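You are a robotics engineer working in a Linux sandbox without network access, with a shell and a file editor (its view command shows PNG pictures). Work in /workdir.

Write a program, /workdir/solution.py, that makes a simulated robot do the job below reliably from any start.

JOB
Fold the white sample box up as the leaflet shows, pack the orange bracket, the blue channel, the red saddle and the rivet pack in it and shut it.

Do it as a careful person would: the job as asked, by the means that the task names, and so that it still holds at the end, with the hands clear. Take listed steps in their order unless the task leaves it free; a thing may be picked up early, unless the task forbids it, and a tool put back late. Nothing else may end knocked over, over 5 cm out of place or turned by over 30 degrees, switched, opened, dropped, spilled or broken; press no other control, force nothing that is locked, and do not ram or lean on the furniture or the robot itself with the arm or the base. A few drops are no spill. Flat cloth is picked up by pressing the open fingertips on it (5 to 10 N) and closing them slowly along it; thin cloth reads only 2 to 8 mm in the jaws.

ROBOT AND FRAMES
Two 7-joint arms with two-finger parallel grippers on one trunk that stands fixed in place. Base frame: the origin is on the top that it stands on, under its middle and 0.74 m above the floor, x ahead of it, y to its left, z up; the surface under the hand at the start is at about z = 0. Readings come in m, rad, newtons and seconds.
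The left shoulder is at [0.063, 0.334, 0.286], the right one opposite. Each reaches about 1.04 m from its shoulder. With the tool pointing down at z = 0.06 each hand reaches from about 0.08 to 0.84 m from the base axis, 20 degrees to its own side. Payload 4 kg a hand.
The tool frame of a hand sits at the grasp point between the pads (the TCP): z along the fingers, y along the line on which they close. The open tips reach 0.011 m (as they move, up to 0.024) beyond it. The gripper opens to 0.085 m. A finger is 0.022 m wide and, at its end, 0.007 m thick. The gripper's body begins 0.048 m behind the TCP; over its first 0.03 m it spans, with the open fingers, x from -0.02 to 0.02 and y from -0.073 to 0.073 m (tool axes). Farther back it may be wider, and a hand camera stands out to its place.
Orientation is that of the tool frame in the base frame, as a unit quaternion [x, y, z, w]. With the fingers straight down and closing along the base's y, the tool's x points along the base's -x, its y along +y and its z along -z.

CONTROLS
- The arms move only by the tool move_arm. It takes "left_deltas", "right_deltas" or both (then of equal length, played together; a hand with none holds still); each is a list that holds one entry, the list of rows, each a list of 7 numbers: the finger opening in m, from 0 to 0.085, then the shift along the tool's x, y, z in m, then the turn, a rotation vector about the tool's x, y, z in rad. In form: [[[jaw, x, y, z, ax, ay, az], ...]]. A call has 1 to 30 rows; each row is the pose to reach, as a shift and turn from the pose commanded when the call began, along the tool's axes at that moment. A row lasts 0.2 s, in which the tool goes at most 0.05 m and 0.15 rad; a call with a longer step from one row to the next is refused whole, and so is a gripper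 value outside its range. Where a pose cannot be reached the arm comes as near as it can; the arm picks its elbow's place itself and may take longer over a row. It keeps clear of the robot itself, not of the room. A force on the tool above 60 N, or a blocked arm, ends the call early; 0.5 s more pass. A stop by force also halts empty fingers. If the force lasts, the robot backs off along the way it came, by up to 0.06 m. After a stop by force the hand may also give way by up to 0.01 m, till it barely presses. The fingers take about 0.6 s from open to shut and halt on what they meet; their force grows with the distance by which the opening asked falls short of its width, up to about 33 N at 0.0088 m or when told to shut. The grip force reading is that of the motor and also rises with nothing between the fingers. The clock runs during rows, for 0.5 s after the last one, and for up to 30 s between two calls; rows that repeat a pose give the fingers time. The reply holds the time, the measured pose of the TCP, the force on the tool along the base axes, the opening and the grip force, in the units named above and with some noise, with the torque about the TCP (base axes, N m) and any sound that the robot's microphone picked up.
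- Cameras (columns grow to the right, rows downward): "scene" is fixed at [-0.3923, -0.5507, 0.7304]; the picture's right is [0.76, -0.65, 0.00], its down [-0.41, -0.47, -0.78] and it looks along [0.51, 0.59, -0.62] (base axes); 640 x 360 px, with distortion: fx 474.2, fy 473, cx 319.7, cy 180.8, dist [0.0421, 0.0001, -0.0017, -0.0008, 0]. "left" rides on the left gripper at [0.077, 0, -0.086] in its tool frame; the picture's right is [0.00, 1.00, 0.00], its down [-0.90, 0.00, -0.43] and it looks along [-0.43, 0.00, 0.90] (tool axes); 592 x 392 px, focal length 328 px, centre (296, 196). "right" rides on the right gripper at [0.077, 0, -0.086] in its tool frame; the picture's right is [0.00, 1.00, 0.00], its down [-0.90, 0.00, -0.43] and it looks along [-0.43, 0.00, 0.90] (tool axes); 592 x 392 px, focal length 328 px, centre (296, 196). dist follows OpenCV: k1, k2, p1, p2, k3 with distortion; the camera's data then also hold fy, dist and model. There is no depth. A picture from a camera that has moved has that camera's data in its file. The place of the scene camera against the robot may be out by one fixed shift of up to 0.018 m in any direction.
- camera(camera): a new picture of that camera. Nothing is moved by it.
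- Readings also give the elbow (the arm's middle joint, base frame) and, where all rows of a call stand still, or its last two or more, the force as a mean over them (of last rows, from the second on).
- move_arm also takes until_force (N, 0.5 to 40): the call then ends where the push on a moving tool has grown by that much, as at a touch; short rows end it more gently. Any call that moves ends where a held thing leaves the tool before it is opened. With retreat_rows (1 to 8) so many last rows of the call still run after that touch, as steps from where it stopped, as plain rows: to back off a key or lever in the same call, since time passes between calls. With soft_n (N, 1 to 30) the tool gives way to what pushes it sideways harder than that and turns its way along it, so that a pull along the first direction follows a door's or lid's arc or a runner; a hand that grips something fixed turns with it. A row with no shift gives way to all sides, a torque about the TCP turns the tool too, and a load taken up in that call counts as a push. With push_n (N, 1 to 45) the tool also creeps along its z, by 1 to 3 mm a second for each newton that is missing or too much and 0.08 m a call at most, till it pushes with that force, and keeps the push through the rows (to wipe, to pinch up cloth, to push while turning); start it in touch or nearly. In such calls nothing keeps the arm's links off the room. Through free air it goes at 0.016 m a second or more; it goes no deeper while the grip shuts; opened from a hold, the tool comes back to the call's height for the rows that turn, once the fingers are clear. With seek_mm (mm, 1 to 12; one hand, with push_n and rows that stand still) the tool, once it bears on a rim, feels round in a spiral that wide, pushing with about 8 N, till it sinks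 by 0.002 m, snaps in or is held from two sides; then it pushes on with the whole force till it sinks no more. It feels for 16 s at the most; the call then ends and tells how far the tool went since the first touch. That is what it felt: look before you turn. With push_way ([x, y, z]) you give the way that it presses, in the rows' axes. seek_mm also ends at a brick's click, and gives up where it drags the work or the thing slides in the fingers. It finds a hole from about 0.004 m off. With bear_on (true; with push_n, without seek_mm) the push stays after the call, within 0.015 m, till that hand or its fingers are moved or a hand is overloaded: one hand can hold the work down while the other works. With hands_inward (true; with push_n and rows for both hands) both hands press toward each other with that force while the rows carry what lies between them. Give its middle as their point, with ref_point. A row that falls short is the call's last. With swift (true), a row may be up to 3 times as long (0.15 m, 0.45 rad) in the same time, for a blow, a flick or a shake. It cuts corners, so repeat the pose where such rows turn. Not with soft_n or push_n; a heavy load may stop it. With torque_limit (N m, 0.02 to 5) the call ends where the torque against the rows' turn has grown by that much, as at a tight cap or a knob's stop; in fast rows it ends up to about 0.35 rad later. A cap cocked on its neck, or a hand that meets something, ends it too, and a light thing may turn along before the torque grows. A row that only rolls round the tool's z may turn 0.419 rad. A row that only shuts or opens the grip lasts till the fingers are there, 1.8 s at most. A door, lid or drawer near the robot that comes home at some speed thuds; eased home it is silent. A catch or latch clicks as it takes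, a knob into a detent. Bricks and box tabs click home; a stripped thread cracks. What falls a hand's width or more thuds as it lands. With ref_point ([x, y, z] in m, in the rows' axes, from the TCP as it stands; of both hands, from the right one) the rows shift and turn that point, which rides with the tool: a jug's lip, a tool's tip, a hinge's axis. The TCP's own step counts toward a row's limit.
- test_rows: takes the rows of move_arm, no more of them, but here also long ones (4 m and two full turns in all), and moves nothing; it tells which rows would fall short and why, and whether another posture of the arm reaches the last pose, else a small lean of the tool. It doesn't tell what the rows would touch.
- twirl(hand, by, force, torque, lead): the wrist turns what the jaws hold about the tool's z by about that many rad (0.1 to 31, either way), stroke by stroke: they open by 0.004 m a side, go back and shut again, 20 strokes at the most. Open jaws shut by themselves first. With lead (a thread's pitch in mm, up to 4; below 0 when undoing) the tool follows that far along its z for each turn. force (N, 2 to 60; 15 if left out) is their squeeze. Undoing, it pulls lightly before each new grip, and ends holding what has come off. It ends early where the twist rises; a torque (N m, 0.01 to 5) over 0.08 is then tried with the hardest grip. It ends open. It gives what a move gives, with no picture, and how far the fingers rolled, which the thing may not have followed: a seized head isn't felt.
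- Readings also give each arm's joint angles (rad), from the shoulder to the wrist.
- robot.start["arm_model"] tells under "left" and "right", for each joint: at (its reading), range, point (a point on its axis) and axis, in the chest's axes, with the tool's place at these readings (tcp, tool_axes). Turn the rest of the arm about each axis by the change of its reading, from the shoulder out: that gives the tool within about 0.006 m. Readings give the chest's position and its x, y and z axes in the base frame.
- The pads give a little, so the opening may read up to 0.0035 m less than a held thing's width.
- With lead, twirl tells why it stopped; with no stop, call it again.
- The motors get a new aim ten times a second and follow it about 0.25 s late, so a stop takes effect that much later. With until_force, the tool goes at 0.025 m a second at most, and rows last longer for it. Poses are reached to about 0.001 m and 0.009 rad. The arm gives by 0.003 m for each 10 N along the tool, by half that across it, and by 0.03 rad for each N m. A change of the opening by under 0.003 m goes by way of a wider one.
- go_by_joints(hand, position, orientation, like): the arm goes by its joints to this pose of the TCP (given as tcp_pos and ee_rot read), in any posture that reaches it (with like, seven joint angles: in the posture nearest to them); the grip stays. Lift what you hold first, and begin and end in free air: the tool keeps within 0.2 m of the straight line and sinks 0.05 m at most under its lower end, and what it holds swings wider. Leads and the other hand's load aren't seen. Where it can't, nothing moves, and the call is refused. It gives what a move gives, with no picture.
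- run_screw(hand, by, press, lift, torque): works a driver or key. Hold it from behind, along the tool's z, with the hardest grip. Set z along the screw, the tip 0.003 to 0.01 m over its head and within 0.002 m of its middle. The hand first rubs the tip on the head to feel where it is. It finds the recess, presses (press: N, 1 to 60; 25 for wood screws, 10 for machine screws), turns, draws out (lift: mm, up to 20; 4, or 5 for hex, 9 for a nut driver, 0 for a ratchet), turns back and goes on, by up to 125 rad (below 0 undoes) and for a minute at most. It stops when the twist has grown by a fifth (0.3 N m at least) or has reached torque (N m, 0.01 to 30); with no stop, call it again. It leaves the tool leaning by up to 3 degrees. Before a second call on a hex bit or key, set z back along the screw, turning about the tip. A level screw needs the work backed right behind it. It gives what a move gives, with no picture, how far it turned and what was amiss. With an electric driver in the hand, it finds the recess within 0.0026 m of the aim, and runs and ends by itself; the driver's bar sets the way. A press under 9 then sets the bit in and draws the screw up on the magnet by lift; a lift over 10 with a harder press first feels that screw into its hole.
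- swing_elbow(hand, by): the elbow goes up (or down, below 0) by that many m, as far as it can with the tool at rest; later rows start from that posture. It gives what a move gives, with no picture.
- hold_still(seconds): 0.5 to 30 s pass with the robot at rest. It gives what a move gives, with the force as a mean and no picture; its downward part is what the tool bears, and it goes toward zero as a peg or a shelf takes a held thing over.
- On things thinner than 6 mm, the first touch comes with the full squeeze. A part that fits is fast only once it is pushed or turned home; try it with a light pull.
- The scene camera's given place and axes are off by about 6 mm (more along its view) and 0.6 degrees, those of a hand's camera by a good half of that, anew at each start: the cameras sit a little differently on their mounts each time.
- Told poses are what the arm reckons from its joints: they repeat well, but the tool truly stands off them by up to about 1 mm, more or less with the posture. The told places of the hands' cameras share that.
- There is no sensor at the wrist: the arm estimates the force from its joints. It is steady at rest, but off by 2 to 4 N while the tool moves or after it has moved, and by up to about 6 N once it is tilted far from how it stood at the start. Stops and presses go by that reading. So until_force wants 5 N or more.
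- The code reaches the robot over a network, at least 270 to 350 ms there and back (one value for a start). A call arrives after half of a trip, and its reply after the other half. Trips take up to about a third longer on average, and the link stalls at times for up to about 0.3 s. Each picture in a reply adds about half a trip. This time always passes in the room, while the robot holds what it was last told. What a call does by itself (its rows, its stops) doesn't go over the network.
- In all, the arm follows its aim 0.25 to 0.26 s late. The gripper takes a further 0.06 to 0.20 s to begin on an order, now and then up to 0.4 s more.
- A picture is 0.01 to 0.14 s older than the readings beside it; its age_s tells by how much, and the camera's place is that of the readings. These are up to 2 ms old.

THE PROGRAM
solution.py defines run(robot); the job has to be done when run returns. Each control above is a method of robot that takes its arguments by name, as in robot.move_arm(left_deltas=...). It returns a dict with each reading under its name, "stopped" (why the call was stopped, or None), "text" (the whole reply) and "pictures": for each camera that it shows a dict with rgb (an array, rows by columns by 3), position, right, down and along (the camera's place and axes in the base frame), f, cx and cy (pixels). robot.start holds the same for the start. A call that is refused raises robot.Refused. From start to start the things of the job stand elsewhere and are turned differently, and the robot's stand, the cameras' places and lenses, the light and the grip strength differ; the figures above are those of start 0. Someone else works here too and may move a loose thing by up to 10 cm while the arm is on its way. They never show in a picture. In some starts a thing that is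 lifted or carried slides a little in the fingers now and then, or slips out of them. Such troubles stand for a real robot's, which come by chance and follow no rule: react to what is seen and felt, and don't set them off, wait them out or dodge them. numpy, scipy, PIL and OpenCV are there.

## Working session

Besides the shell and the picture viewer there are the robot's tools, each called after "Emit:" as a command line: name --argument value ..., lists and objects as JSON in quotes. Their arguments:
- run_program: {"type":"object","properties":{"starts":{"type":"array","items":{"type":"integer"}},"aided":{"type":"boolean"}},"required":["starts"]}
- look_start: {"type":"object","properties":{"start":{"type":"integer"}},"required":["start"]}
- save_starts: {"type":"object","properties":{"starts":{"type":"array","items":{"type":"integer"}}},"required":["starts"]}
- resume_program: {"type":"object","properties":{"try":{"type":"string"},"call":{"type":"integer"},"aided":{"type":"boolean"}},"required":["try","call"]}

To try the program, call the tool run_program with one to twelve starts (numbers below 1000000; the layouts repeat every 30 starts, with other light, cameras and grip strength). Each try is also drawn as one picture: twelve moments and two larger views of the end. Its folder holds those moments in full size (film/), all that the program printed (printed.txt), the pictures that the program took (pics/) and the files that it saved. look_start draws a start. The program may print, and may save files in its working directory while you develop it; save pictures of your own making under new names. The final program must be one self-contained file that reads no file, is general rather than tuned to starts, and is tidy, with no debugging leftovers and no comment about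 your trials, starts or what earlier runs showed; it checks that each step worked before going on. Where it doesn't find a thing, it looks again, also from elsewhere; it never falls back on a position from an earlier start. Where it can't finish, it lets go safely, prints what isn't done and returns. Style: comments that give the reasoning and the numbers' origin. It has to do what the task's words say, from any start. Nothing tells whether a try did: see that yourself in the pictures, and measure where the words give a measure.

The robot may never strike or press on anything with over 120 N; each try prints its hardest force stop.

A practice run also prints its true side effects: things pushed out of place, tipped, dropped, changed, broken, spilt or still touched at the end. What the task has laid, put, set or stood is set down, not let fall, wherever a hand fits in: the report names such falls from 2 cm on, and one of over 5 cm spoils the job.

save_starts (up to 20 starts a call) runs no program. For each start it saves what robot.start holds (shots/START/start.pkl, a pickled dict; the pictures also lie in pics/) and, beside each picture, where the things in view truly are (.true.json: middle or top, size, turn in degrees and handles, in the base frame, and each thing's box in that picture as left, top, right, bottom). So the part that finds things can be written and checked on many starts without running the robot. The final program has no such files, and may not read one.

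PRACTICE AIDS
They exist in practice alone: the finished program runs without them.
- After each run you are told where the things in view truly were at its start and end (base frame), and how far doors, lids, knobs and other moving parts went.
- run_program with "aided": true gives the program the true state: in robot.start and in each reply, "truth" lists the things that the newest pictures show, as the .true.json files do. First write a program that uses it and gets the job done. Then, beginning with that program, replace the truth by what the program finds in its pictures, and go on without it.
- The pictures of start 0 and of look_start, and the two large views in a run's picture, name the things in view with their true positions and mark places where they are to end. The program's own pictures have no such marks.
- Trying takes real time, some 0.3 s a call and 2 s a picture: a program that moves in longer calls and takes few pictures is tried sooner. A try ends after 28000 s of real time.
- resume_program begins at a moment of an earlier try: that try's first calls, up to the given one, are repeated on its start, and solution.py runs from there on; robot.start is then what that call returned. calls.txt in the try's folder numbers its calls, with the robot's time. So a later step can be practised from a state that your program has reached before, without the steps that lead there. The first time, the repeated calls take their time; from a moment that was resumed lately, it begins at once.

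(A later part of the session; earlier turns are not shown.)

```bash
cd /workdir; wc -l dev/src/*.py; cat dev/src/55_bench.py
```

```text
   99 dev/src/10_head.py
  137 dev/src/20_arm.py
  261 dev/src/30_rig.py
  137 dev/src/40_box.py
  229 dev/src/45_sight.py
  112 dev/src/47_parts.py
  160 dev/src/50_strokes.py
  388 dev/src/55_bench.py
  345 dev/src/60_job.py
 1868 total
# ---------------------------------------------------------------- the workplace

MIDDLE = pose((0.047, 0, 0))        # the flat blank fits in the smallest circle about this point
RADIUS = 0.11                       # m; the mean distance of its area from there
ABOVE = 0.09                        # m; fingertips at this height pass over walls and parts


def key_poses(tools, height):
    """Seven poses that stand for a piece of work, from above its start to above its end."""
    tools = [tools[k] for k in np.rint(np.linspace(0, len(tools) - 1, 5)).astype(int)]
    return np.array([hover(tools[0], height), *tools, hover(tools[-1], height)])


def push_spots():
    """Where a finger can move the flat blank: a point, and the outward directions of the edges there.

    A plain edge has one, a notch has two, and a spot on top of the card has none.
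    """
    points, outward, _, cut = Box(np.eye(4)).edges()
    spots = [(point * [1, 1, 0], out[None]) for point, out in zip(points[cut][::4], outward[cut][::4])
             for ends in [point + 0.011 * np.outer((1, -1), np.cross(UP, out))]
             if on_blank(ends - 0.003 * out).all() and not on_blank(ends + 0.016 * out).any()]
    for u, v, ways in ((102.9, 95.9, (0, 137)), (-105.7, 93.5, (95, 180)), (-120, 70, ()), (0, 70, ()), (150, 70, ())):
        spots += [(MM * np.array([u, v * s, 0]), np.reshape([(cosd(way), sind(way) * s, 0) for way in ways], (-1, 3)))
                  for s in (1, -1)]
    return spots


def against(frame, spot, axes, off):
    """The shut fingertips down at the table, a little off the edges of a spot."""
    point, outward = apply(frame, spot[0]), spot[1] @ frame[:3, :3].T
    tool = tip_at(point, axes)
    sole = apply(tool, block(np.linspace(-0.011, 0.011, 12), np.linspace(-0.0065, 0.0065, 7), [tip_length(0)]))
    return pose(np.linalg.pinv(outward) @ (off - ((sole[sole[:, 2] < CARD * MM] - point) @ outward.T).min(0))) @ tool


def push_miss(spots, motion):
    """By how much fingers at these spots fail to give the blank a motion, from 0 to 1.

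    A flat thing slides along the force on it and turns with that force's moment, taken at the
    mean radius of its area. The friction at an edge is not trusted fully, and that on top of the
    card even less: it slips under a finger almost as readily as on the table.
    """
    def miss(friction):
        pushes = [(point - MIDDLE[:3, 3], side * friction * np.cross(UP, out) - out) for point, outward in spots
                  for out in (outward if len(outward) else block((1, -1), (1, -1), [0])) for side in (1, -1)]
        return nnls(np.transpose([force + np.cross(arm, force) / RADIUS for arm, force in pushes]), motion)[1]
    return (miss(0.1) + 2 * miss(0.4)) / 3 + 0.2 * sum(not len(outward) for _, outward in spots)


class Bench:
    """Keeps track of where the box and the parts are, and moves them about."""

    def __init__(self, robot):
        self.rig = Rig(robot)
        self.box = Box(np.eye(4))
        self.foldings = None
        self.parts = {}
        self.ground = None

    def travel(self, goals):
        self.rig.travel(goals, self.box.balls(LOW))

    def follow(self, box):
        """Takes note of the box's new state; the parts in it have come along."""
        motion = box.frame @ np.linalg.inv(self.box.frame)
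        self.parts.update({name: motion @ frame for name, frame in self.parts.items() if self.inside(name, 0.015)})
        self.box = box

    # ------------------------------------------------------------ looking

    def look_from(self, place, lean=0):
        """A picture from each hand, with the left one at a place and the right one opposite."""
        self.travel({h: self.rig.goal(h, place, hand_axes(0, (lean, 0))) for h in HANDS})
        return [self.rig.look(h) for h in HANDS]

    def overview(self, spread):
        """Pictures of the whole workplace, from ahead and from straight above."""
        return self.look_from((0.4, spread, 0.45), -28) + self.look_from((0.195 + spread / 2, spread, 0.42))

    def look_at(self, targets, ways, distance, hands=HANDS):
        """A picture of the first target within easy reach, with the camera facing one of the ways."""
        leans = [(0, 0), (12, 0), (0, 12), (0, -12), (12, 12), (12, -12)]
        runs = np.array([[viewpoint(target, hand_axes(way, lean), distance)]
                         for target in targets for lean in leans for way in ways])
        plan = self.rig.plan_one(runs, np.linspace(0, -0.5, len(runs)), hands)
        if plan.ease < 0.2:
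            return []
        self.travel(plan.goals)
        return [self.rig.look(plan.hand)]

    def search(self, views):
        """The box wherever the pictures show it, and the share of its rims that they show."""
        return max((fit_box(views, box) for box in search_box(views, self.box)), key=lambda fit: fit[1])

    def survey(self):
        """Finds everything. The flat blank, seen from all sides, also tells how the cameras sit."""
        rig = self.rig
        rig.play({h: rig.path(h, [(hover(rig.aim[h], 0.32), 0, 2 * EASY)]) for h in HANDS})
        for spread in (0.15, 0.25, 0.12):
            high = self.overview(spread)
            self.box = self.search(high)[0]
            self.map_ground(high)
            views, targets = list(high), apply(self.box.frame, [(0.047, 0, 0), (-0.02, 0, 0), (0.12, 0, 0)])
            for hand, side in zip(HANDS, (1, -1)):
                for way, distance in ((50, 0.24), (-40, 0.22), (-110, 0.34), (-170, 0.24)):
                    views += self.look_at(targets, [side * way, side * (way + 25)], distance, [hand])
            self.box, share = fit_box(views, self.box, calibrate=True)
            if share > 0.85:
                self.map_ground(high)
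                for name in PARTS:
                    self.see_part(name, views)
                return
        raise Trouble("the flat box was not found")

    def map_ground(self, views):
        parts = [find_part(views, name, self.box) for name in PARTS]
        self.ground = Ground(views, self.box, [frame for frame in parts if frame is not None])
        self.rig.room = self.ground.balls
        self.rig.walls[:, 1] = np.add(self.ground.ends, (-0.135, 0.135))      # one stands 0.14 m beside the table

    def see_part(self, name, views):
        """Finds a part in these pictures or else in new ones; tells whether these were enough."""
        for spread in (None, 0.15, 0.3, 0.42):
            frame = find_part(self.overview(spread) if spread else views, name, self.box)
            if frame is not None:
                self.parts[name] = frame
                return not spread
        raise Trouble(f"the {name} was not found")

    def see_box(self, foldings=None, from_above=False):
        """Measures the box anew; tells whether the hands could stay where they are for it.

        After work on creases, foldings lists the angles that they may have now. Several creases
        in a row are only told apart with the help of pictures from above. Without foldings, only
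        those with a long lever are measured, as they settle a little with every touch.
        """
        self.foldings = foldings = foldings or [
            {name: angle for name in ("base", "back wall", "lid") if (angle := self.box.angles[name]) > 10}]
        views = [self.rig.look(h) for h in HANDS] + (self.look_from((0.27, 0.13, 0.24)) if from_above else [])
        for spread in (None, 0.15, 0.25):
            views = self.overview(spread) if spread else views
            box, share = fit_folding(views, self.box, foldings)
            if share < 0.75:      # it may have been moved, or the raised tray may have come down
                starts = [self.box.folded({"base": 0}), *search_box(views, self.box.folded(foldings[len(foldings) // 2]))]
                box, share = max([(box, share)] + [fit_folding(views, start, foldings) for start in starts],
                                 key=lambda fit: support(views, fit[0]))
            if share > (0.55 if spread else 0.66):
                self.follow(box if box.angles["base"] > 10 else box.folded({"base": 0}))
                return not spread
        raise Trouble("the box was not found")

    # ------------------------------------------------------------ moving the parts

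    def obstacles(self, but=None):
        parts = [moved(frame, PARTS[name].balls) for name, frame in self.parts.items() if name != but]
        return np.vstack([self.box.balls(), *parts])

    def part_way(self, name, goal, height):
        """The frames through which a part is carried to a goal at a height, or None if the lid is in the way."""
        start, end = (raised(frame, height - frame[2, 3]) for frame in (self.parts[name], goal))
        for x in (max(start[0, 3], 0.13), end[0, 3]):      # first out from beside the mast, or round the lid
            bend = pose((x - start[0, 3], 0, 0)) @ start
            frames = [bend, *between(bend, end, 0.01, 0.1)]
            if gap(np.array([moved(frame, PARTS[name].balls) for frame in frames]), self.box.balls(0.03)).min() > 0.002:
                return np.array([self.parts[name], start, *key_poses(frames, 0)[1:-1], goal])
        return None

    def plan_part(self, name, goals, height):
        """How to carry a part to one of the goals at a height: the plan, its poses and the grip's width."""
        around, options = self.obstacles(name), []
        goals = [goal for goal in goals if gap(moved(goal, PARTS[name].balls), around) > 0.003]
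        ways = [way for goal in goals if (way := self.part_way(name, goal, height)) is not None]
        for grip, flip, lean in itertools.product(PARTS[name].grips, (-90, 90), range(-30, 31, 10)):
            direction, middle, width = grip
            liking = 0.15 * (grip == PARTS[name].grips[0]) - abs(lean) / 100
            # The tips stay 6 mm up, above card and flanges; the pads' middle is 9 mm higher.
            grasp = on_table(0, middle * MM, direction + flip) @ tip_at(
                np.array([-0.009 * sind(lean), 0, 0.006]), hand_axes(0, (lean, 0)), width * MM)
            hand = np.vstack([finger_balls((width + 9) * MM), HAND_BALLS[4:]])
            for rank, way in enumerate(ways):
                tools = way @ grasp
                room = min(gap(moved(tools[k], hand), around) for k in (0, -1))
                if room > 0:
                    options.append(([hover(tools[0], ABOVE), *tools, hover(tools[-1], ABOVE)], width * MM,
                                    liking + 50 * min(room, 0.006) - rank / 50))
        if not options:
            return None
        plan = self.rig.plan_one(np.array([o[0] for o in options]), np.array([o[2] for o in options]))
        return (plan, *options[plan.work][:2]) if plan.ease > 0.05 else None

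    def move_part(self, name, goals, height):
        """Tries once to carry a part to one of the goals; tells whether there was a way to.

        Afterwards its place is known again, whether it arrived, had been moved or slipped out.
        """
        rig, expected = self.rig, self.parts[name]
        choice = self.plan_part(name, goals, height)
        if not choice:
            return False
        plan, run, width = choice
        hand, wide = plan.hand, width + 0.012
        self.travel(plan.goals)
        rig.grip(hand, max(wide, 0.05))      # shut, the fingers would hide the part's near end
        stayed = self.see_part(name, [rig.look(hand)])
        # All parts but the bracket look the same after half a turn, and nobody turns it that far.
        frame = min((self.parts[name] @ turn(UP, flip) for flip in (0, 180)), key=lambda f: apart(f, expected))
        if np.linalg.norm(frame[:3, 3] - expected[:3, 3]) > 0.008 or apart(frame, expected) > 0.025:
            return True
        if not stayed:
            self.travel(plan.goals)
            rig.grip(hand, wide)
        grasp = frame @ np.linalg.inv(expected) @ run[1]
        with rig.attempt():
            rig.move(hand, [(hover(grasp, ABOVE), wide, SLOW), (hover(grasp, 0.045), wide, EASY)])
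            if rig.move(hand, [(grasp, wide, 2 * SLOW)], until_force=8):
                raise Trouble(f"the fingers do not get round the {name}")
            rig.grip(hand, max(width - 0.015, 0))
            if not self.holds(hand, width):
                raise Trouble(f"the {name} is not properly between the fingers")
            rig.move(hand, [(raised(grasp, height - frame[2, 3]), rig.jaw[hand], EASY)]
                     + [(tool, rig.jaw[hand], 2 * EASY) for tool in run[3:-2]])
        if self.holds(hand, width):
            down = raised(rig.aim[hand], run[-2][2, 3] - 0.001 - rig.aim[hand][2, 3])
            rig.move(hand, [(down, rig.jaw[hand], SLOW)], until_force=7)
        rig.grip(hand, max(width, rig.width(hand)) + 0.008)
        rig.leave([hand], ABOVE)
        rig.grip(hand, max(wide, 0.05))
        self.see_part(name, [rig.look(hand)])
        return True

    def holds(self, hand, width):
        """The pads give by up to 3.5 mm, and a part that has fallen on its side is 6 mm narrower."""
        return max(width - 0.0095, 0.0003) < self.rig.width(hand) < width + 0.003

    def set_aside(self, name, taken, near, headings):
        """Tries to put a part on bare table near a place, away from the taken ground and the other parts."""
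        others = np.array([frame[:3, 3] for n, frame in self.parts.items() if n != name])
        free = (self.ground.bare > 0.04) & (taken > 0.06) & (np.abs(MAP - (0.27, 0, 0)) < (0.12, 0.45, 1)).all(2)
        spots = sorted((spot for spot in MAP[::8, ::8][free[::8, ::8]] if np.linalg.norm(others - spot, axis=1).min() > 0.08),
                       key=lambda spot: np.linalg.norm(spot - near))
        spots = spots[:2] + spots[2::len(spots) // 6 + 1]
        return self.move_part(name, [on_table(*spot[:2], degrees) for spot in spots for degrees in headings], 0.036)

    def swept(self, frames):
        """For each cell of the map, how far it is from the box in any of these frames."""
        mask = np.zeros(MAP_SIZE, bool)
        for frame in frames:
            mask[cell_of(self.box.at(frame).balls(0))] = True
        return distances(mask)

    def clear_way(self, frames):
        """Sets aside the parts that the box would sweep in these frames, the most awkward first."""
        swept = self.swept(frames)
        for _ in range(16):
            in_way = sorted((frame[0, 3], name, frame) for name, frame in self.parts.items()
                            if swept[cell_of(frame[:3, 3])] < 0.045 and not self.inside(name, 0.015))
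            if not in_way:
                return
            if not any(self.set_aside(name, swept, frame[:3, 3], heading(frame) + np.array([0, 70, -70]))
                       for _, name, frame in in_way):
                break
        raise Trouble("a part lies in the way of the box")

    def inside(self, name, slack=0.0):
        """Whether a part lies in the tray, clear of where the lid's flap and wings go."""
        corners = apply(np.linalg.inv(self.box.frame) @ self.parts[name], PARTS[name].corners)
        return self.box.angles["inner wall"] > 60 and (np.abs(corners[:, :2] - (0.003, 0)) - slack < (0.04, 0.085)).all()

    # ------------------------------------------------------------ moving the box

    def room_round(self, frame, shifts=np.zeros(3)):
        """The distance from the box's lower edges to anything that stands on the table, for each shift."""
        points = self.box.at(frame).edges()[0] + shifts[..., None, :]
        return (self.ground.free[cell_of(points)] + points[..., 2] / 2).min(-1)

    def route(self, goal):
        """Frames from the box's place to the goal, which swerve as gently as keeps 10 mm of room."""
        frames = between(self.box.frame @ MIDDLE, goal @ MIDDLE, 0.012, 0.1) @ np.linalg.inv(MIDDLE)
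        shifts = MM * np.array(block(range(-40, 41, 5), range(-80, 81, 10), [0]))
        swerves, straight = ((shifts[:, None] - shifts) ** 2).sum(2), len(shifts) // 2
        costs, routes = swerves[straight], [[]] * len(shifts)      # the best way to each shift of the next frame
        for frame in frames[:-1]:
            onward = swerves + costs + 30 * np.maximum(0.01 - self.room_round(frame, shifts), 0) ** 2
            onward += 0.01 * swerves[straight]
            costs, routes = onward.min(1), [routes[k] + [pose(shifts[k]) @ frame] for k in onward.argmin(1)]
        return routes[straight] + [goal]

    def approach(self, plan):
        """Takes the hands above their work; tells whether the box is still where the plan took it to be."""
        if plan.ease <= 0:
            raise Trouble("the hands cannot reach the box")
        planned = self.box.frame
        self.travel(plan.goals)
        stayed = self.see_box()
        if apart(planned, self.box.frame) > 0.008:
            return False
        if not stayed:
            self.travel(plan.goals)
        return True

    def plan_push(self, frames):
        """How to push the blank through frames: the plan, and for each hand the poses along its way."""
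        step = np.linalg.inv(frames[0] @ MIDDLE) @ frames[-1] @ MIDDLE
        shift, spin = apply(turn(UP, -heading(step) / 2), step[:3, 3]), UP * np.radians(heading(step))
        spots = [(point, outward) for point, outward in push_spots()
                 if min(outward @ unit(shift + np.cross(spin, point - MIDDLE[:3, 3])), default=-1) < -0.3]
        axes = [hand_axes(way, lean) for lean in ((0, 0), (14, 0), (8, 14), (8, -14), (26, 0)) for way in (0, 90, -90)]
        options, around = [], self.obstacles()
        for a, (k, spot) in itertools.product(axes, enumerate(spots)):
            ways = [against(frames[0], spot, a, 0.006)] + [against(frame, spot, a, MM) for frame in frames]
            if min(gap(moved(tool, HAND_BALLS), around) for tool in ways[::2]) > 0.008:
                options.append((k, ways))
        index, runs = [k for k, _ in options], np.array([key_poses(ways, ABOVE) for _, ways in options])
        liking = -3 * np.array([[push_miss((a, b), unit(shift + RADIUS * spin)) for a in spots] for b in spots])
        liking = liking[np.ix_(index, index)]
        plan = max(self.rig.plan_two(runs, runs, liking), self.rig.plan_one(runs, liking.diagonal() - 0.5),
                   key=lambda plan: plan.score)
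        return plan, {hand: options[k][1] for hand, k in ((plan.hand, plan.work), (other(plan.hand), plan.help))
                      if k is not None}

    def push(self, route):
        """Pushes the flat blank along the first part of a route."""
        rig = self.rig
        for count in (8, 4):
            frames = [self.box.frame, *route[:count]]
            plan, ways = self.plan_push(frames)
            if plan.ease > 0.25 and plan.score > 0.1:
                break
        if self.approach(plan):
            ways = {hand: self.box.frame_for(hand) @ np.linalg.inv(frames[0]) @ way for hand, way in ways.items()}
            with rig.attempt():
                rig.play({hand: rig.path(hand, [(hover(way[0], 0.005), 0, 2 * EASY), (way[0], 0, SLOW)])
                          for hand, way in ways.items()})
                rig.play({hand: [(pose(place, a[:3, :3]), 0) for a, b in zip(way, way[1:])
                                 for place in np.linspace(a[:3, 3], b[:3, 3], 4)[1:]] for hand, way in ways.items()})
            rig.play({hand: rig.path(hand, [(hover(rig.aim[hand], ABOVE), 0, 2 * EASY)]) for hand in ways})
            self.box = self.box.at(frames[-1])
            self.see_box()

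    def carry(self, route, walls):
        """Takes the box by a standing wall (name, thickness in mm) and leads it along the first part of a route."""
        rig, grips = self.rig, []
        for lean, (name, thick), way in itertools.product((0, 12, -12, 24, -24), walls, (90, -90)):
            crease = PANELS[name].crease
            top = apply(self.box.at(np.eye(4)).places[name] @ crease, MM * np.array([WALL, 0, thick / 2]))
            grips.append((tip_at(top - 0.014 * UP, crease[:3, :3] @ hand_axes(way, (0, lean))), thick))
        liking = np.linspace(0, -0.2, len(grips)) - [0.4 * (thick > CARD) for _, thick in grips]
        for count in (20, 8, 3):
            frames = [self.box.frame, *route[:count]]
            plan = rig.plan_one(np.array([key_poses(frames @ grasp, 0.12) for grasp, _ in grips]), liking)
            if plan.ease > 0.25:
                break
        if self.approach(plan):
            hand, (grasp, thick) = plan.hand, grips[plan.work]
            jaw, first = min(thick + 15, 22) * MM, self.box.frame @ grasp
            with rig.attempt():
                rig.grip(hand, jaw)
                rig.move(hand, [(first @ pose(-0.025 * UP), jaw, EASY), (first, jaw, 2 * SLOW)])
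                rig.grip(hand, (thick - CARD) * MM)
                rig.move(hand, [(frame @ grasp, rig.jaw[hand], EASY) for frame in frames[1:]])
            frame = rig.aim[hand] @ np.linalg.inv(grasp)
            self.follow(self.box.at(on_table(*frame[:2, 3], heading(frame))))
            rig.grip(hand, jaw)
            rig.leave([hand], 0.12)
            self.see_box()

    def shift(self, goal):
        """Brings the box to another place on the table."""
        walls = [(name, CARD) for name in SIDES.values() if self.box.angles[name] > 70]
        if self.box.angles["wall top"] > 80:      # rolled in and locked
            walls.append(("front wall", ROLL_TOP + CARD))
        for _ in until(lambda: apart(self.box.frame, goal) < 0.012, 20, "the box does not follow the hands"):
            route = self.route(goal)
            self.clear_way(route)
            if walls:
                self.carry(route, walls)
            else:
                self.push(route)

    def stations(self, home):
        """Places for the box, nearest to home first, with table under its base and nothing standing close."""
        frames = [pose((x, y, 0)) @ home @ turn(UP, degrees) for x in np.arange(-3, 4) * 0.02
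                  for y in np.arange(-3, 4) * 0.04 for degrees in (0, 25, -25)]
        return sorted((f for f in frames if self.room_round(f) > 0.02 and self.ground.bare[cell_of(f[:3, 3])] > 0.075),
                      key=lambda f: apart(f, home))
```

```bash
cd /workdir; cat dev/src/47_parts.py; cat v/chk9.py
```

```text
# ---------------------------------------------------------------- the parts and the table

def block(x, y, z):
    return list(itertools.product(x, y, z))


def filling(spans):
    """Small balls that fill a block."""
    radius = min(np.ptp(spans, axis=1).min() / 2, 5)
    rows = (np.linspace(low + radius, high - radius, int((high - low) / 9) + 1) for low, high in spans)
    return [(*place, radius) for place in block(*rows)]


class Part:
    """A part as blocks (mm) in its own frame: origin on the table under its middle, x along its length."""

    def __init__(self, hues, blocks, grips, slot):
        self.hues = hues            # the range of its median hue, in degrees
        self.grips = grips          # best first: closing direction (degrees), middle (y), width (mm)
        self.slot = pose(MM * np.array([4, slot, CARD]))      # its place in the box
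        self.corners = MM * np.vstack([block(*spans) for spans in blocks])
        self.balls = MM * np.vstack([filling(spans) for spans in blocks])


# In the order of packing: the channel is best taken by its long sides, so it goes in while
# there is room beside it. The slots leave 10 mm between the parts, and keep red and orange apart.
PARTS = {
    "blue channel": Part((205, 240), [((-30, 30), (-15, 15), (0, 24))],
                         [(90, 0, 30), (0, 9, 60), (0, -9, 60)], -23),
    "orange bracket": Part((5.5, 21), [((-25, 25), (-16, 16), (0, 2.5)), ((-25, 25), (13.5, 16), (0, 28))],
                           [(0, 8, 50), (90, 14.7, 2.5)], 62),
    "rivet pack": Part((36, 56), [((-27.5, 27.5), (-17, 17), (0, 24))],
                       [(0, 0, 55), (90, 0, 34)], 19),
    "red saddle": Part((-8, 5.5), [((-28, 28), (-15, 15), (0, 2.5)), ((-13.5, 13.5), (-15, 15), (0, 24))],
                       [(0, 0, 27), (90, 0, 30)], -63)}

COMPASS = np.transpose([cosd(np.arange(24) * 15), sind(np.arange(24) * 15)])


def blobs(view, part):
    """The patches of a part's colour and size: each one's rough place, and its extent all round.

    An extent does not count where the robot or the picture's border may have cut it short.
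    """
    low, high = part.hues
    # The table has a hue of 26 and a saturation of up to 0.52; the parts have 0.4 under a sheen.
    vivid = view.colour > np.interp(np.abs(view.hue - 26), (6, 12, 60), (0.58, 0.37, 0.4))
    mask = vivid & (view.hue > low - 6) & (view.hue < high + 6)
    count, labels, stats, middles = cv2.connectedComponentsWithStats(
        cv2.morphologyEx(np.uint8(mask), cv2.MORPH_OPEN, np.ones((3, 3))))
    for k in range(1, count):
        place = view.place(middles[k], 0.012)
        scale = (place - view.camera[:3, 3]) @ view.camera[:3, 2] / view.focal
        if stats[k, cv2.CC_STAT_AREA] > 80 and 0.018 < scale * np.sqrt(stats[k, cv2.CC_STAT_AREA]) < 0.07 \
                and low < np.median(view.hue[labels == k]) <= high:
            pixels = np.argwhere(labels == k)[:, ::-1]
            ends = pixels[(pixels @ COMPASS.T).argmax(0)]
            yield view, place, (ends * COMPASS).sum(1) + 0.7, sample(view.clear, ends[:, None] + 3 * COMPASS).min(1) > 0.9


def find_part(views, name, box):
    """The frame at which a part's outline agrees with the pictures, or None."""
    part = PARTS[name]
    patches = [patch for view in views for patch in blobs(view, part)]
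    groups = [[p for p in patches if np.linalg.norm(p[1] - patch[1]) < 0.03] for patch in patches]
    groups = [(sum(p[3].sum() for p in group), group) for group in groups]
    for _, group in sorted((g for g in groups if g[0] >= 15), key=lambda g: -g[0]):
        floor = CARD * MM * PANELS["base"].covers(apply(np.linalg.inv(box.frame), [group[0][1]]))[0]

        def misses(x):
            corners = apply(raised(on_table(x[0] * MM, x[1] * MM, x[2]), floor), part.corners)
            return np.concatenate([((view.pixels(corners) @ COMPASS.T).max(0) - extent)[counts]
                                   for view, _, extent, counts in group])

        fit = min((least_squares(misses, [*group[0][1][:2] / MM, degrees], loss="soft_l1", max_nfev=20)
                   for degrees in range(20, 360, 60)), key=lambda fit: fit.cost)
        if np.median(np.abs(fit.fun)) < 4:
            return raised(on_table(fit.x[0] * MM, fit.x[1] * MM, fit.x[2]), floor)
    return None


def distances(mask):
    """For each cell of the map, how far it is to the nearest marked one."""
    return cv2.distanceTransform(np.uint8(~mask), cv2.DIST_L2, 5) * CELL


class Ground:
    """Where the table is bare, and what stands on it besides the things of the job."""

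    def __init__(self, views, box, parts):
        table = table_map(views)
        flat = apply(np.linalg.inv(box.frame), MAP.reshape(-1, 3))
        ours = distances(on_blank(flat).reshape(MAP_SIZE)) < 0.01
        for frame in parts:
            ours |= np.linalg.norm(MAP - frame[:3, 3], axis=2) < 0.05
        top = np.zeros(MAP_SIZE, np.uint8)
        seen = cv2.erode(np.uint8(table > 0.5), np.ones((7, 7)))
        cv2.fillConvexPoly(top, cv2.convexHull(np.argwhere(seen)[:, ::-1]), 1)
        strange = cv2.morphologyEx(np.uint8((table < -0.9) & ~ours) * top, cv2.MORPH_OPEN, np.ones((5, 5))) > 0
        self.ends = MAP[top > 0][:, 1].min(), MAP[top > 0][:, 1].max()
        self.free = distances(strange)
        self.bare = distances(cv2.medianBlur(np.uint8((table < 0.2) & ~ours | (top == 0)), 5) > 0)
        # Anything strange is taken to be shaped like the leaflet, a board that leans away from the
        # robot at 60 degrees and is 0.27 m high. It may also stand unseen behind the mast: one
        # huge ball keeps the arms in front of that slope.
        balls = [[-0.07 - 5 * sind(60), 0, -5 * cosd(60), 5]]
        for column, marks in zip(MAP.transpose(1, 0, 2)[::7], (strange & (MAP[..., 0] > 0)).T[::7]):
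            for x, y, _ in column[marks][:45:5]:
                balls.append([x, y, (x - column[marks][0, 0]) * sind(60) / cosd(60) - 0.045, 0.03])
        self.balls = np.array(balls)


import sys; sys.path.insert(0,'/workdir/dev')
from off import *
def job(run,n):
    S,G=pickle.load(open(f'/workdir/runs/{run}/states.pkl','rb')); s=S[n]; J=Job(Fake(3))
    J.box=Box(s['frame'],s['angles']); J.parts=dict(s['parts']); J.ground=Ground.__new__(Ground); J.ground.__dict__.update(G); J.rig.room=J.ground.balls; J.rig.walls[:,1]=np.add(G['ends'],(-.135,.135)); J.station=s['station']; J.home=s['home']; return J
if __name__=='__main__':
    J=job('079_start81',450)
    for n in PARTS:
        c=J.plan_part(n,[J.box.frame@PARTS[n].slot@turn(UP,f) for f in(0,180)],.048); print(n,len(PARTS[n].balls),c and (c[0].ease,c[2]))
    for n,g in ((295,(.23,.08,-155)),(269,(.15,0,180)),(413,(.29,.14,180)),(448,(.19,-.06,90)),(619,None),(627,None)):
        J=job('079_start75',n); g=on_table(*g) if g else J.station; t=time.time(); R=J.route(g); print(n,round(time.time()-t,2),[(*np.round(xyh(f)).astype(int).tolist(),round(1000*float(J.room_round(f)))) for f in R][::2])
        J.approach=lambda p:print('  plan',p.hand,p.ease,p.work); J.carry(R,[('left side',3),('right side',3),('front wall',10)][:2+(n>440)])
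```

```bash
cd /workdir; cat dev/src/60_job.py
```

```text
# ---------------------------------------------------------------- the job

# Where the box is worked on, midway between the mast and the nearest that the leaflet stands.
TRAY_PLACE = on_table(0.21, 0, 180)         # the front wall ahead, so each arm has a side
ROLL_PLACE = on_table(0.23, 0.06, 180)      # off the middle, so the holding hand can lean past the mast
LID_PLACE = on_table(0.23, -0.06, 90)       # the lid for the left arm, the tray for the right one
PACK_PLACE = on_table(0.25, 0, 0)           # the lid ahead, out of the way
SHUT_PLACE = on_table(0.22, -0.085, 105)    # the hands face each other, clear of the mast
BACK_CREASE = PANELS["back wall"].crease
FRONT_CREASE = PANELS["front wall"].crease
FRONT = ("front wall", "wall top", "inner wall")


def placed(frame, stroke):
    return [(frame @ tool, jaw, pace) for tool, jaw, pace in stroke]


class Job(Bench):
    """The leaflet's steps."""

    home = station = TRAY_PLACE

    def make_room(self):
        """Clears a circle in which the flat blank can be turned, and pushes it there."""
        self.survey()
        station = self.stations(TRAY_PLACE)[0]
        self.clear_way(self.route(station) + [station @ turn(UP, degrees, MIDDLE[:3, 3]) for degrees in range(0, 360, 15)])
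        self.settle(TRAY_PLACE)

    def settle(self, home):
        """Moves the box to the free place nearest to home."""
        self.home, self.station = home, self.stations(home)[0]
        self.shift(self.station)

    def take_up(self, crease, works, helps, height=ABOVE, pairs=0.0):
        """Brings one hand above one of the works and the other above one of the helps, and gives the plan.

        Both are lists of strokes in a crease's frame, best first. Where the arms have too little
        room for them, the box is moved.
        """
        def plan_at(frame):
            return self.rig.plan_two(*(frame @ crease @ r for r in runs), liking)

        runs = [np.array([key_poses([row[0] for row in s], height) for s in strokes]) for strokes in (works, helps)]
        card = self.box.at(np.linalg.inv(crease)).balls()
        cramped = np.array([gap(moved(run[1], HAND_BALLS[1:]), card) < 0 for run in runs[1]])
        liking = np.linspace(0, -0.2, len(works))[:, None] + np.linspace(0, -0.1, len(helps)) - cramped + pairs
        for _ in range(5):
            if apart(self.box.frame, self.station) > 0.04:
                self.shift(self.station)
            plan = plan_at(self.box.frame)
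            if plan.ease < 0.3:
                best = plan.ease + 0.15
                for frame in self.stations(self.home)[:40]:
                    if best < 0.5 and (ease := plan_at(frame).ease) > best:
                        best, self.station = ease, frame
                self.shift(self.station)
                plan = plan_at(self.box.frame)
            if self.approach(plan):
                return plan
        raise Trouble("the box does not stay in its place")

    def stroke(self, hand, crease, stroke, **options):
        return self.rig.move(hand, placed(self.box.frame_for(hand) @ crease, stroke), **options)

    def given(self, hand, crease):
        """How far a hand has given way, in mm along a crease's axes."""
        return (self.rig.tool(hand) - self.rig.aim[hand])[:3, 3] @ (self.box.frame @ crease)[:3, :3] / MM

    @contextlib.contextmanager
    def held(self, crease, works, holds, give=0.01, height=ABOVE):
        """One hand holds the box down while the other works; gives that hand and the number of its stroke."""
        plan = self.take_up(crease, works, holds, height)
        with self.rig.attempt():
            self.rig.press(other(plan.hand), self.box.frame @ crease @ holds[plan.help][0][0], give)
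        with self.rig.attempt():
            yield plan.hand, plan.work
        self.rig.leave([plan.hand, other(plan.hand)], height)

    def lift_edge(self, hand, crease, axes, length, squeeze):
        """Raises a flat panel by friction on its edge, as the fingers are too blunt to get under it.

        The arm gives about 0.5 mm for each newton, so a squeeze of 6 mm makes 12 N. How far it
        has given way also tells the edge's exact place.
        """
        self.stroke(hand, crease, [face(length + 6, 0, 6, axes, 2 * EASY), face(length + 5, 0, 1, axes, SLOW),
                                   face(length + 1, 0, 0.6, axes, SLOW), face(length, 0, -0.6, axes, SLOW),
                                   face(length - squeeze, 0, -0.4, axes, SLOW)])
        radius = length - squeeze + np.clip(self.given(hand, crease)[0] - squeeze, -4, 4)
        self.stroke(hand, crease, [face(radius * cosd(a), 0, radius * sind(a) - 0.4, axes)
                                   for a in np.linspace(0, 53, int(radius / 3.7) + 2)]
                    + [face(length + 6, 0, 18, axes, EASY)])

    def raise_panel(self, name, length, over, least, holds, squeeze=6.0, give=0.01, height=ABOVE):
        """Folds a panel up from the table until it stays at the least angle or more."""
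        crease = PANELS[name].crease
        moving = [n for n in PANELS if name in (n, PANELS[n].parent)]
        for _ in until(lambda: self.box.angles[name] >= least, 5, f"the {name} does not stay up"):
            self.rock(self.box.angles["back wall"])
            works = [fold_up(axes, length, over) for axes in EDGE_AXES]
            with self.held(crease, works, holds, give, height) as (hand, k):
                if self.box.angles[name] < 15:
                    self.lift_edge(hand, crease, EDGE_AXES[k], length, squeeze)
                self.stroke(hand, crease, works[k])
            # Folding a side that far presses its ears on the card beneath, which bends them back.
            self.see_box([{n: angle if n == name else -17 * (angle > 60) for n in moving}
                          for angle in range(0, 112, 3)])
            if self.box.angles[name] < 15:
                squeeze, give = squeeze + 1, give + 0.5 * MM
            elif self.box.angles[name] > 60:
                over += 4

    def raise_sides(self):
        for name in SIDES.values():
            self.raise_panel(name, WALL, 151, 79, holding(-110))

    def turn_ears_in(self):
        options = [(way, np.array(lean)) for lean in ((0, 0), (0, -9), (0, 9), (-6, -9), (-6, 9))
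                   for way in (0, 180, 30, -30, 150, 210)]
        for (s, end), name in EARS.items():
            side = SIDES[s]
            for count in until(lambda: self.box.angles[name] > 78, 4, f"the {name} does not stay in"):
                start = min(self.box.angles[name] - 20, 40)
                works = [fold_ear(*option, -s * end, start, 159 + 2 * count) for option in options]
                with self.held(PANELS[side].crease, works, holding(-120, (0, 25, -25))) as (hand, k):
                    self.stroke(hand, PANELS[side].crease, works[k])
                self.see_box([{name: angle, side: self.box.angles[side]} for angle in range(-20, 120, 3)])

    def see_front(self, walls, inners):
        """The wall top's crease bends less than the inner wall's: hardly at first, then by 0.43 of it."""
        self.see_box([dict(zip(FRONT, (wall, np.interp(inner, (0, 40, 64, 110), (0, 4, 27, 47)), inner)))
                      for wall in walls for inner in inners], from_above=True)

    def raise_front_wall(self):
        length = WALL + ROLL_TOP + INNER
        works = [[face(length + 6, 0, 15, axes)]
                 + [face(length * cosd(a) - 2, 0, length * sind(a) - 11, axes) for a in range(20, 61, 10)]
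                 + [face(19, 0, 69, axes)] + [face(0, 0, 72, axes)] * DWELL + [face(70, 0, 60, axes, EASY)]
                 for axes in EDGE_AXES]
        for count in until(lambda: self.box.angles["front wall"] > 33, 5, "the front wall does not stay up"):
            if not self.ground.bare[cell_of(apply(self.box.frame @ FRONT_CREASE, (length * MM, 0, 0)))]:
                self.settle(LID_PLACE)      # with no table under its edge, the wall would buckle downward
            with self.held(FRONT_CREASE, works, holding(-98), height=0.11) as (hand, k):
                if self.box.angles["front wall"] < 15:
                    self.lift_edge(hand, FRONT_CREASE, EDGE_AXES[k], length, (6.2, 5.6, 6.8, 5.2, 7.6)[count])
                self.stroke(hand, FRONT_CREASE, works[k])
            self.see_front(range(0, 70, 2), range(0, 50, 8))

    def roll_front_wall(self):
        self.settle(ROLL_PLACE)
        for _ in range(8):
            if self.box.angles["inner wall"] < 25:
                works = [crimp(way, self.box.angles["front wall"]) for way in (90, -90)]
                with self.held(FRONT_CREASE, works, holding(-98), height=0.11) as (hand, k):
                    self.stroke(hand, FRONT_CREASE, works[k])
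            elif self.lock_front_wall():
                self.box = self.box.folded(dict.fromkeys([*FRONT, *SIDES.values(), *EARS.values()], 89.5))
                self.see_box([{EARS[s, 1]: 88 for s in SIDES}])
                return
            self.see_front(range(20, 95, 3), range(0, 120, 5))
        raise Trouble("the inner wall's tabs do not lock")

    def lock_front_wall(self):
        """Rolls the inner wall in and presses its tabs into their slots; tells whether both clicked."""
        rig, clicks = self.rig, self.rig.clicks
        options = [(way, aside) for aside in (0, 6, -6) for way in (0, 180)]
        works = [roll_in(*option, [self.box.angles[name] for name in FRONT]) for option in options]
        with self.held(FRONT_CREASE, works, holding(-102, leans=(30, 38)), 0.0105, 0.11) as (hand, k):
            self.stroke(hand, FRONT_CREASE, works[k])
            if self.given(hand, FRONT_CREASE)[0] > -1.5:      # its spring pushes the hand 3 mm away
                raise Trouble("the inner wall slipped off the fingers")
            helper, way = other(hand), options[k][0]
            side = np.sign(rig.arms[helper].shoulder @ (self.box.frame @ FRONT_CREASE)[:3, 1])
            # The rolling hand keeps the wall in and takes over the holding, to its own side.
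            axes = hand_axes(way, (0, -6 * side))
            self.stroke(hand, FRONT_CREASE, [tip(-25, -20 * side, 7, axes), tip(-24, -20 * side, -3, axes, SLOW)])
            rig.leave([helper], 0.13)
            leans = [hand_axes(camera * side, (0, lean * side)) for lean in (24, 16, 30) for camera in (90, -90)]
            pinches = [[middle(x, 60 * side, 15, a, jaw) for x, jaw in [(-1, 46), (-3, 32), (-5, 20), (-4, 12)] + [(-3.5, 7)] * 4]
                       for a in leans]
            plan = rig.plan_one(self.box.frame @ FRONT_CREASE @ [key_poses([pinch[0][0]], 0.12) for pinch in pinches],
                                np.linspace(0, -0.1, len(pinches)), [helper])
            if plan.ease <= -0.2:
                raise Trouble("there is no room for both hands at the front wall")
            self.travel(plan.goals)
            self.stroke(helper, FRONT_CREASE, [(hover(pinches[plan.work][0][0], 0.06), 0.046, EASY), *pinches[plan.work]])
            if rig.width(helper) < 2.8 * CARD * MM:
                raise Trouble("the fingers have missed the double wall")
            # Pinched shut, the double wall has its tabs over the slots; they go in at about 40 N.
            self.stroke(hand, FRONT_CREASE, [tip(-27, -20 * side, 12, axes), tip(-30, -22 * side, 53, axes, EASY),
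                                             tip(-10, -22 * side, 53, axes), tip(-10, -22 * side, 40, axes)])
            for z in (27, 24, 21, 19):
                if rig.force(hand)[2] < 44:
                    self.stroke(hand, FRONT_CREASE, [tip(-10, -22 * side, z, axes, SLOW)])
            rig.leave([hand], 0.11)
        return rig.clicks >= clicks + 2

    def raise_back_wall(self):
        """Folds the back crease by lifting the tray, which leaves the lid on the table for the next step."""
        self.settle(LID_PLACE)
        works = [tip_up(axes) for axes in EDGE_AXES]
        crease = PANELS["base"].crease
        for _ in until(lambda: self.box.angles["back wall"] > 35, 4, "the back wall does not stay up"):
            with self.held(crease, works, holding(-24, leans=(35, 42), asides=(0, -25, 25)), height=0.14) as (hand, k):
                self.stroke(hand, crease, works[k])
            self.see_box([{"base": tilt * up, "back wall": tilt} for up in (0, 1) for tilt in range(0, 66, 2)])

    def rock(self, tilt):
        """Rocks the box about its back crease, on to its lid or, with no tilt, on to its base."""
        name, u = ("lid", 150) if tilt > 20 else ("wall top", -101.5)
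        for _ in until(lambda: abs(self.box.angles["base"] - tilt) < 10, 6, "the box does not rock over"):
            boxes = [self.box.at(np.eye(4)).folded({"base": t}) for t in np.linspace(self.box.angles["base"], tilt, 9)]
            points = [apply(box.places[name], MM * np.array([u, 0, HALF])) / MM + 3 * UP for box in boxes]
            works = [[tip(*p, hand_axes(way), EASY) for p in [points[0] + 12 * UP, *points]] for way in (0, 180, 90, -90)]
            plan = self.rig.plan_one(self.box.frame @ [key_poses([row[0] for row in s], 0.15) for s in works])
            if self.approach(plan):
                with self.rig.attempt():
                    self.stroke(plan.hand, np.eye(4), works[plan.work])
                self.rig.leave([plan.hand], 0.16)
                self.see_box([{"base": tilt}, {"base": self.box.angles["base"]}])

    def turn_wings_and_flap_in(self):
        """The flap is left springy: its rubbing on the inner wall is what keeps the lid shut."""
        for name in WINGS.values():
            self.raise_panel(name, WING, 156, 87, holding(-110), height=0.14)
        holds = [[tip(-55, 42 * s, CARD, hand_axes(way * s, (lean, aside * s)))]
                 for lean, aside in ((-10, 30), (-15, 35)) for s in (1, -1) for way in (90, 120, 60)]
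        self.raise_panel("flap", FLAP, 102, 42, holds, 7.5, 0.0135, 0.14)
        self.rock(0)

    def put_in(self, name, owners):
        """Tries once to put a part in the slot of one of these parts; tells whether there was a way to."""
        slots = [self.box.frame @ PARTS[owner].slot @ turn(UP, flip) for owner in owners for flip in (0, 180)]
        return min(apart(self.parts[name], slot) for slot in slots) > 0.008 and self.move_part(name, slots, 0.048)

    def work_toward_packing(self, name):
        """Packs a part, or else puts right what lies in its slot, or else turns it as it is to lie."""
        near = self.parts[name][:3, 3] * [0, 0.8, 0] + [0.3, 0, 0]
        headings = heading(self.box.frame) + np.array([0, 180, 45, -45, 135, -135])
        return (self.put_in(name, [name]) or any(self.put_in(n, [n]) for n in PARTS if self.inside(n, 0.015))
                or self.put_in(name, PARTS) or self.set_aside(name, self.swept([self.box.frame]), near, headings))

    def pack(self):
        self.settle(PACK_PLACE)
        for _ in until(lambda: all(map(self.inside, PARTS)), 20, "the parts do not stay in the box"):
            if apart(self.box.frame, self.station) > 0.04:
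                self.shift(self.station)
            missing = [name for name in PARTS if not self.inside(name)]
            if not any(map(self.work_toward_packing, missing)):
                raise Trouble(f"the hands cannot get at the {missing[0]}")
            self.see_box()
            if all(map(self.inside, PARTS)):      # a last look, in case one has been disturbed since
                views = self.look_at([self.box.frame[:3, 3]], (0, 30, -30), 0.28)
                self.parts.update({n: frame for n in PARTS if (frame := find_part(views, n, self.box)) is not None})

    def shut_lid(self):
        def shut():
            """The pictures tell the lid's slope to 10 degrees; unless its flap is in, it is 17 or more short."""
            return self.box.angles["back wall"] + self.box.angles["lid"] > 170

        for _ in until(shut, 4, "the lid does not stay shut"):
            if self.box.angles["flap"] < 10:
                raise Trouble("the flap has lost its crease")
            self.settle(SHUT_PLACE)
            self.tuck_lid_in()
            self.see_box([{"back wall": back, "lid": lid, "flap": flap} for back in range(30, 95, 6)
                          for lid in range(0, 97, 6) for flap in ((90,) if back + lid > 155 else (0, 50))], from_above=True)
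        # A flap left outside would have let the lid spring open, but a wing would lie flat on the side.
        self.see_box([dict(zip(WINGS.values(), angles)) for angles in itertools.product((5, 90), repeat=2)])
        if min(self.box.angles[name] for name in WINGS.values()) < 45:
            raise Trouble("a wing of the lid is outside")

    def tuck_lid_in(self):
        """One hand leads the lid down; the other first holds the tray, then guides the flap into it."""
        rig, angles = self.rig, self.box.angles
        slope = angles["back wall"] + angles["lid"]
        lids, asides = [(way, aside) for aside in (10, -10, 0) for way in (0, 15, -15)], (10, -10, 0)
        swings = [swing_lid(*option, angles["back wall"], angles["lid"]) for option in lids]
        path = BEND if slope < 155 else [(-134, 48), (-120, 48), BEND[-1]]      # the flap may be on the front wall already
        bends = [bend_flap(aside, path) for aside in asides]
        holds = [tip(-121, 0, WALL - 1, hand_axes(180, (-22, aside))) for aside in asides]
        plan = self.take_up(BACK_CREASE, [[s[0], s[-1]] + [lid_finger(90, lid, *option) for lid in (60, 68, 84)]
                                          for s, option in zip(swings, lids)],
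                            [[hold, hold, s[1], s[-2], s[-1]] for hold, s in zip(holds, bends)], 0.19)
        hand, helper, lid, aside = plan.hand, other(plan.hand), lids[plan.work], asides[plan.help]
        hold, bend, away = holds[plan.help][0], bends[plan.help], bend_flap(aside, [(-130, 50)])
        half_shut = lid_finger(90, max(61, slope - 88), *lid, 1.5, SLOW)
        with rig.attempt():
            rig.press(helper, self.box.frame @ BACK_CREASE @ hold, 0.006)
            self.stroke(hand, BACK_CREASE, swings[plan.work])
            self.stroke(helper, BACK_CREASE, [(raised(hold, 0.008), 0, EASY), bend[0]])
            self.stroke(hand, BACK_CREASE, [half_shut])
            for guide in (bend, bend_flap(aside, [(-99, 47)]), bend_flap(aside, [(-96, 47)])):
                self.stroke(helper, BACK_CREASE, guide)
                self.stroke(hand, BACK_CREASE, [lid_finger(90, 72, *lid, 3, SLOW), lid_finger(90, 82, *lid, 5, SLOW)])
                # A flap that stands on the front wall keeps the hand 11 mm up, one that hangs on the fingers more.
                if self.given(hand, BACK_CREASE)[2] < 13:
                    self.stroke(helper, BACK_CREASE, away)
                    if self.given(hand, BACK_CREASE)[2] < 6:
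                        self.stroke(hand, BACK_CREASE, [lid_finger(90, 90, *lid, 3, SLOW)])
                        break
            else:      # the lid is let open slowly, as it would bend its flap back on a rising hand
                self.stroke(hand, BACK_CREASE, [half_shut])
                self.stroke(helper, BACK_CREASE, away)
                self.stroke(hand, BACK_CREASE, swing_lid(*lid, 45, 25)[::-1])
        rig.leave([helper, hand], 0.19)

    def let_go(self):
        """Opens what still grips, and takes both hands up, apart and away from the box."""
        rig = self.rig
        for hand in HANDS:
            with rig.attempt():
                rig.leave([hand], 0.17)
        for hand in HANDS:
            with rig.attempt():
                rig.move(hand, [(pose((0, 0.04 * SIDE[hand], 0.02)) @ hover(rig.aim[hand], 0.17), rig.jaw[hand], EASY)])
        with rig.attempt():
            self.travel({hand: rig.rests[hand][0] for hand in HANDS})

    def see_through(self, step):
        """Does a step. Each one goes by the state of the box, so after a trouble it can be taken up afresh."""
        for count in range(3):
            try:
                if count and self.foldings:
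                    self.see_box(self.foldings, from_above=True)
                step()
                return True
            except (Trouble, self.rig.robot.Refused) as why:
                print("Trouble:", why)
                self.let_go()
        return False


def run(robot):
    job = Job(robot)
    steps = [("making room", job.make_room), ("sides up", job.raise_sides), ("ears in", job.turn_ears_in),
             ("front wall up", job.raise_front_wall), ("front wall rolled in", job.roll_front_wall),
             ("back wall up", job.raise_back_wall), ("wings and flap in", job.turn_wings_and_flap_in),
             ("parts packed", job.pack), ("lid shut", job.shut_lid)]
    for k, (_, step) in enumerate(steps):
        if not job.see_through(step):
            print("Not done:", ", ".join(name for name, _ in steps[k:]))
            return
    job.let_go()
    print("The box is folded, packed and shut.")
```

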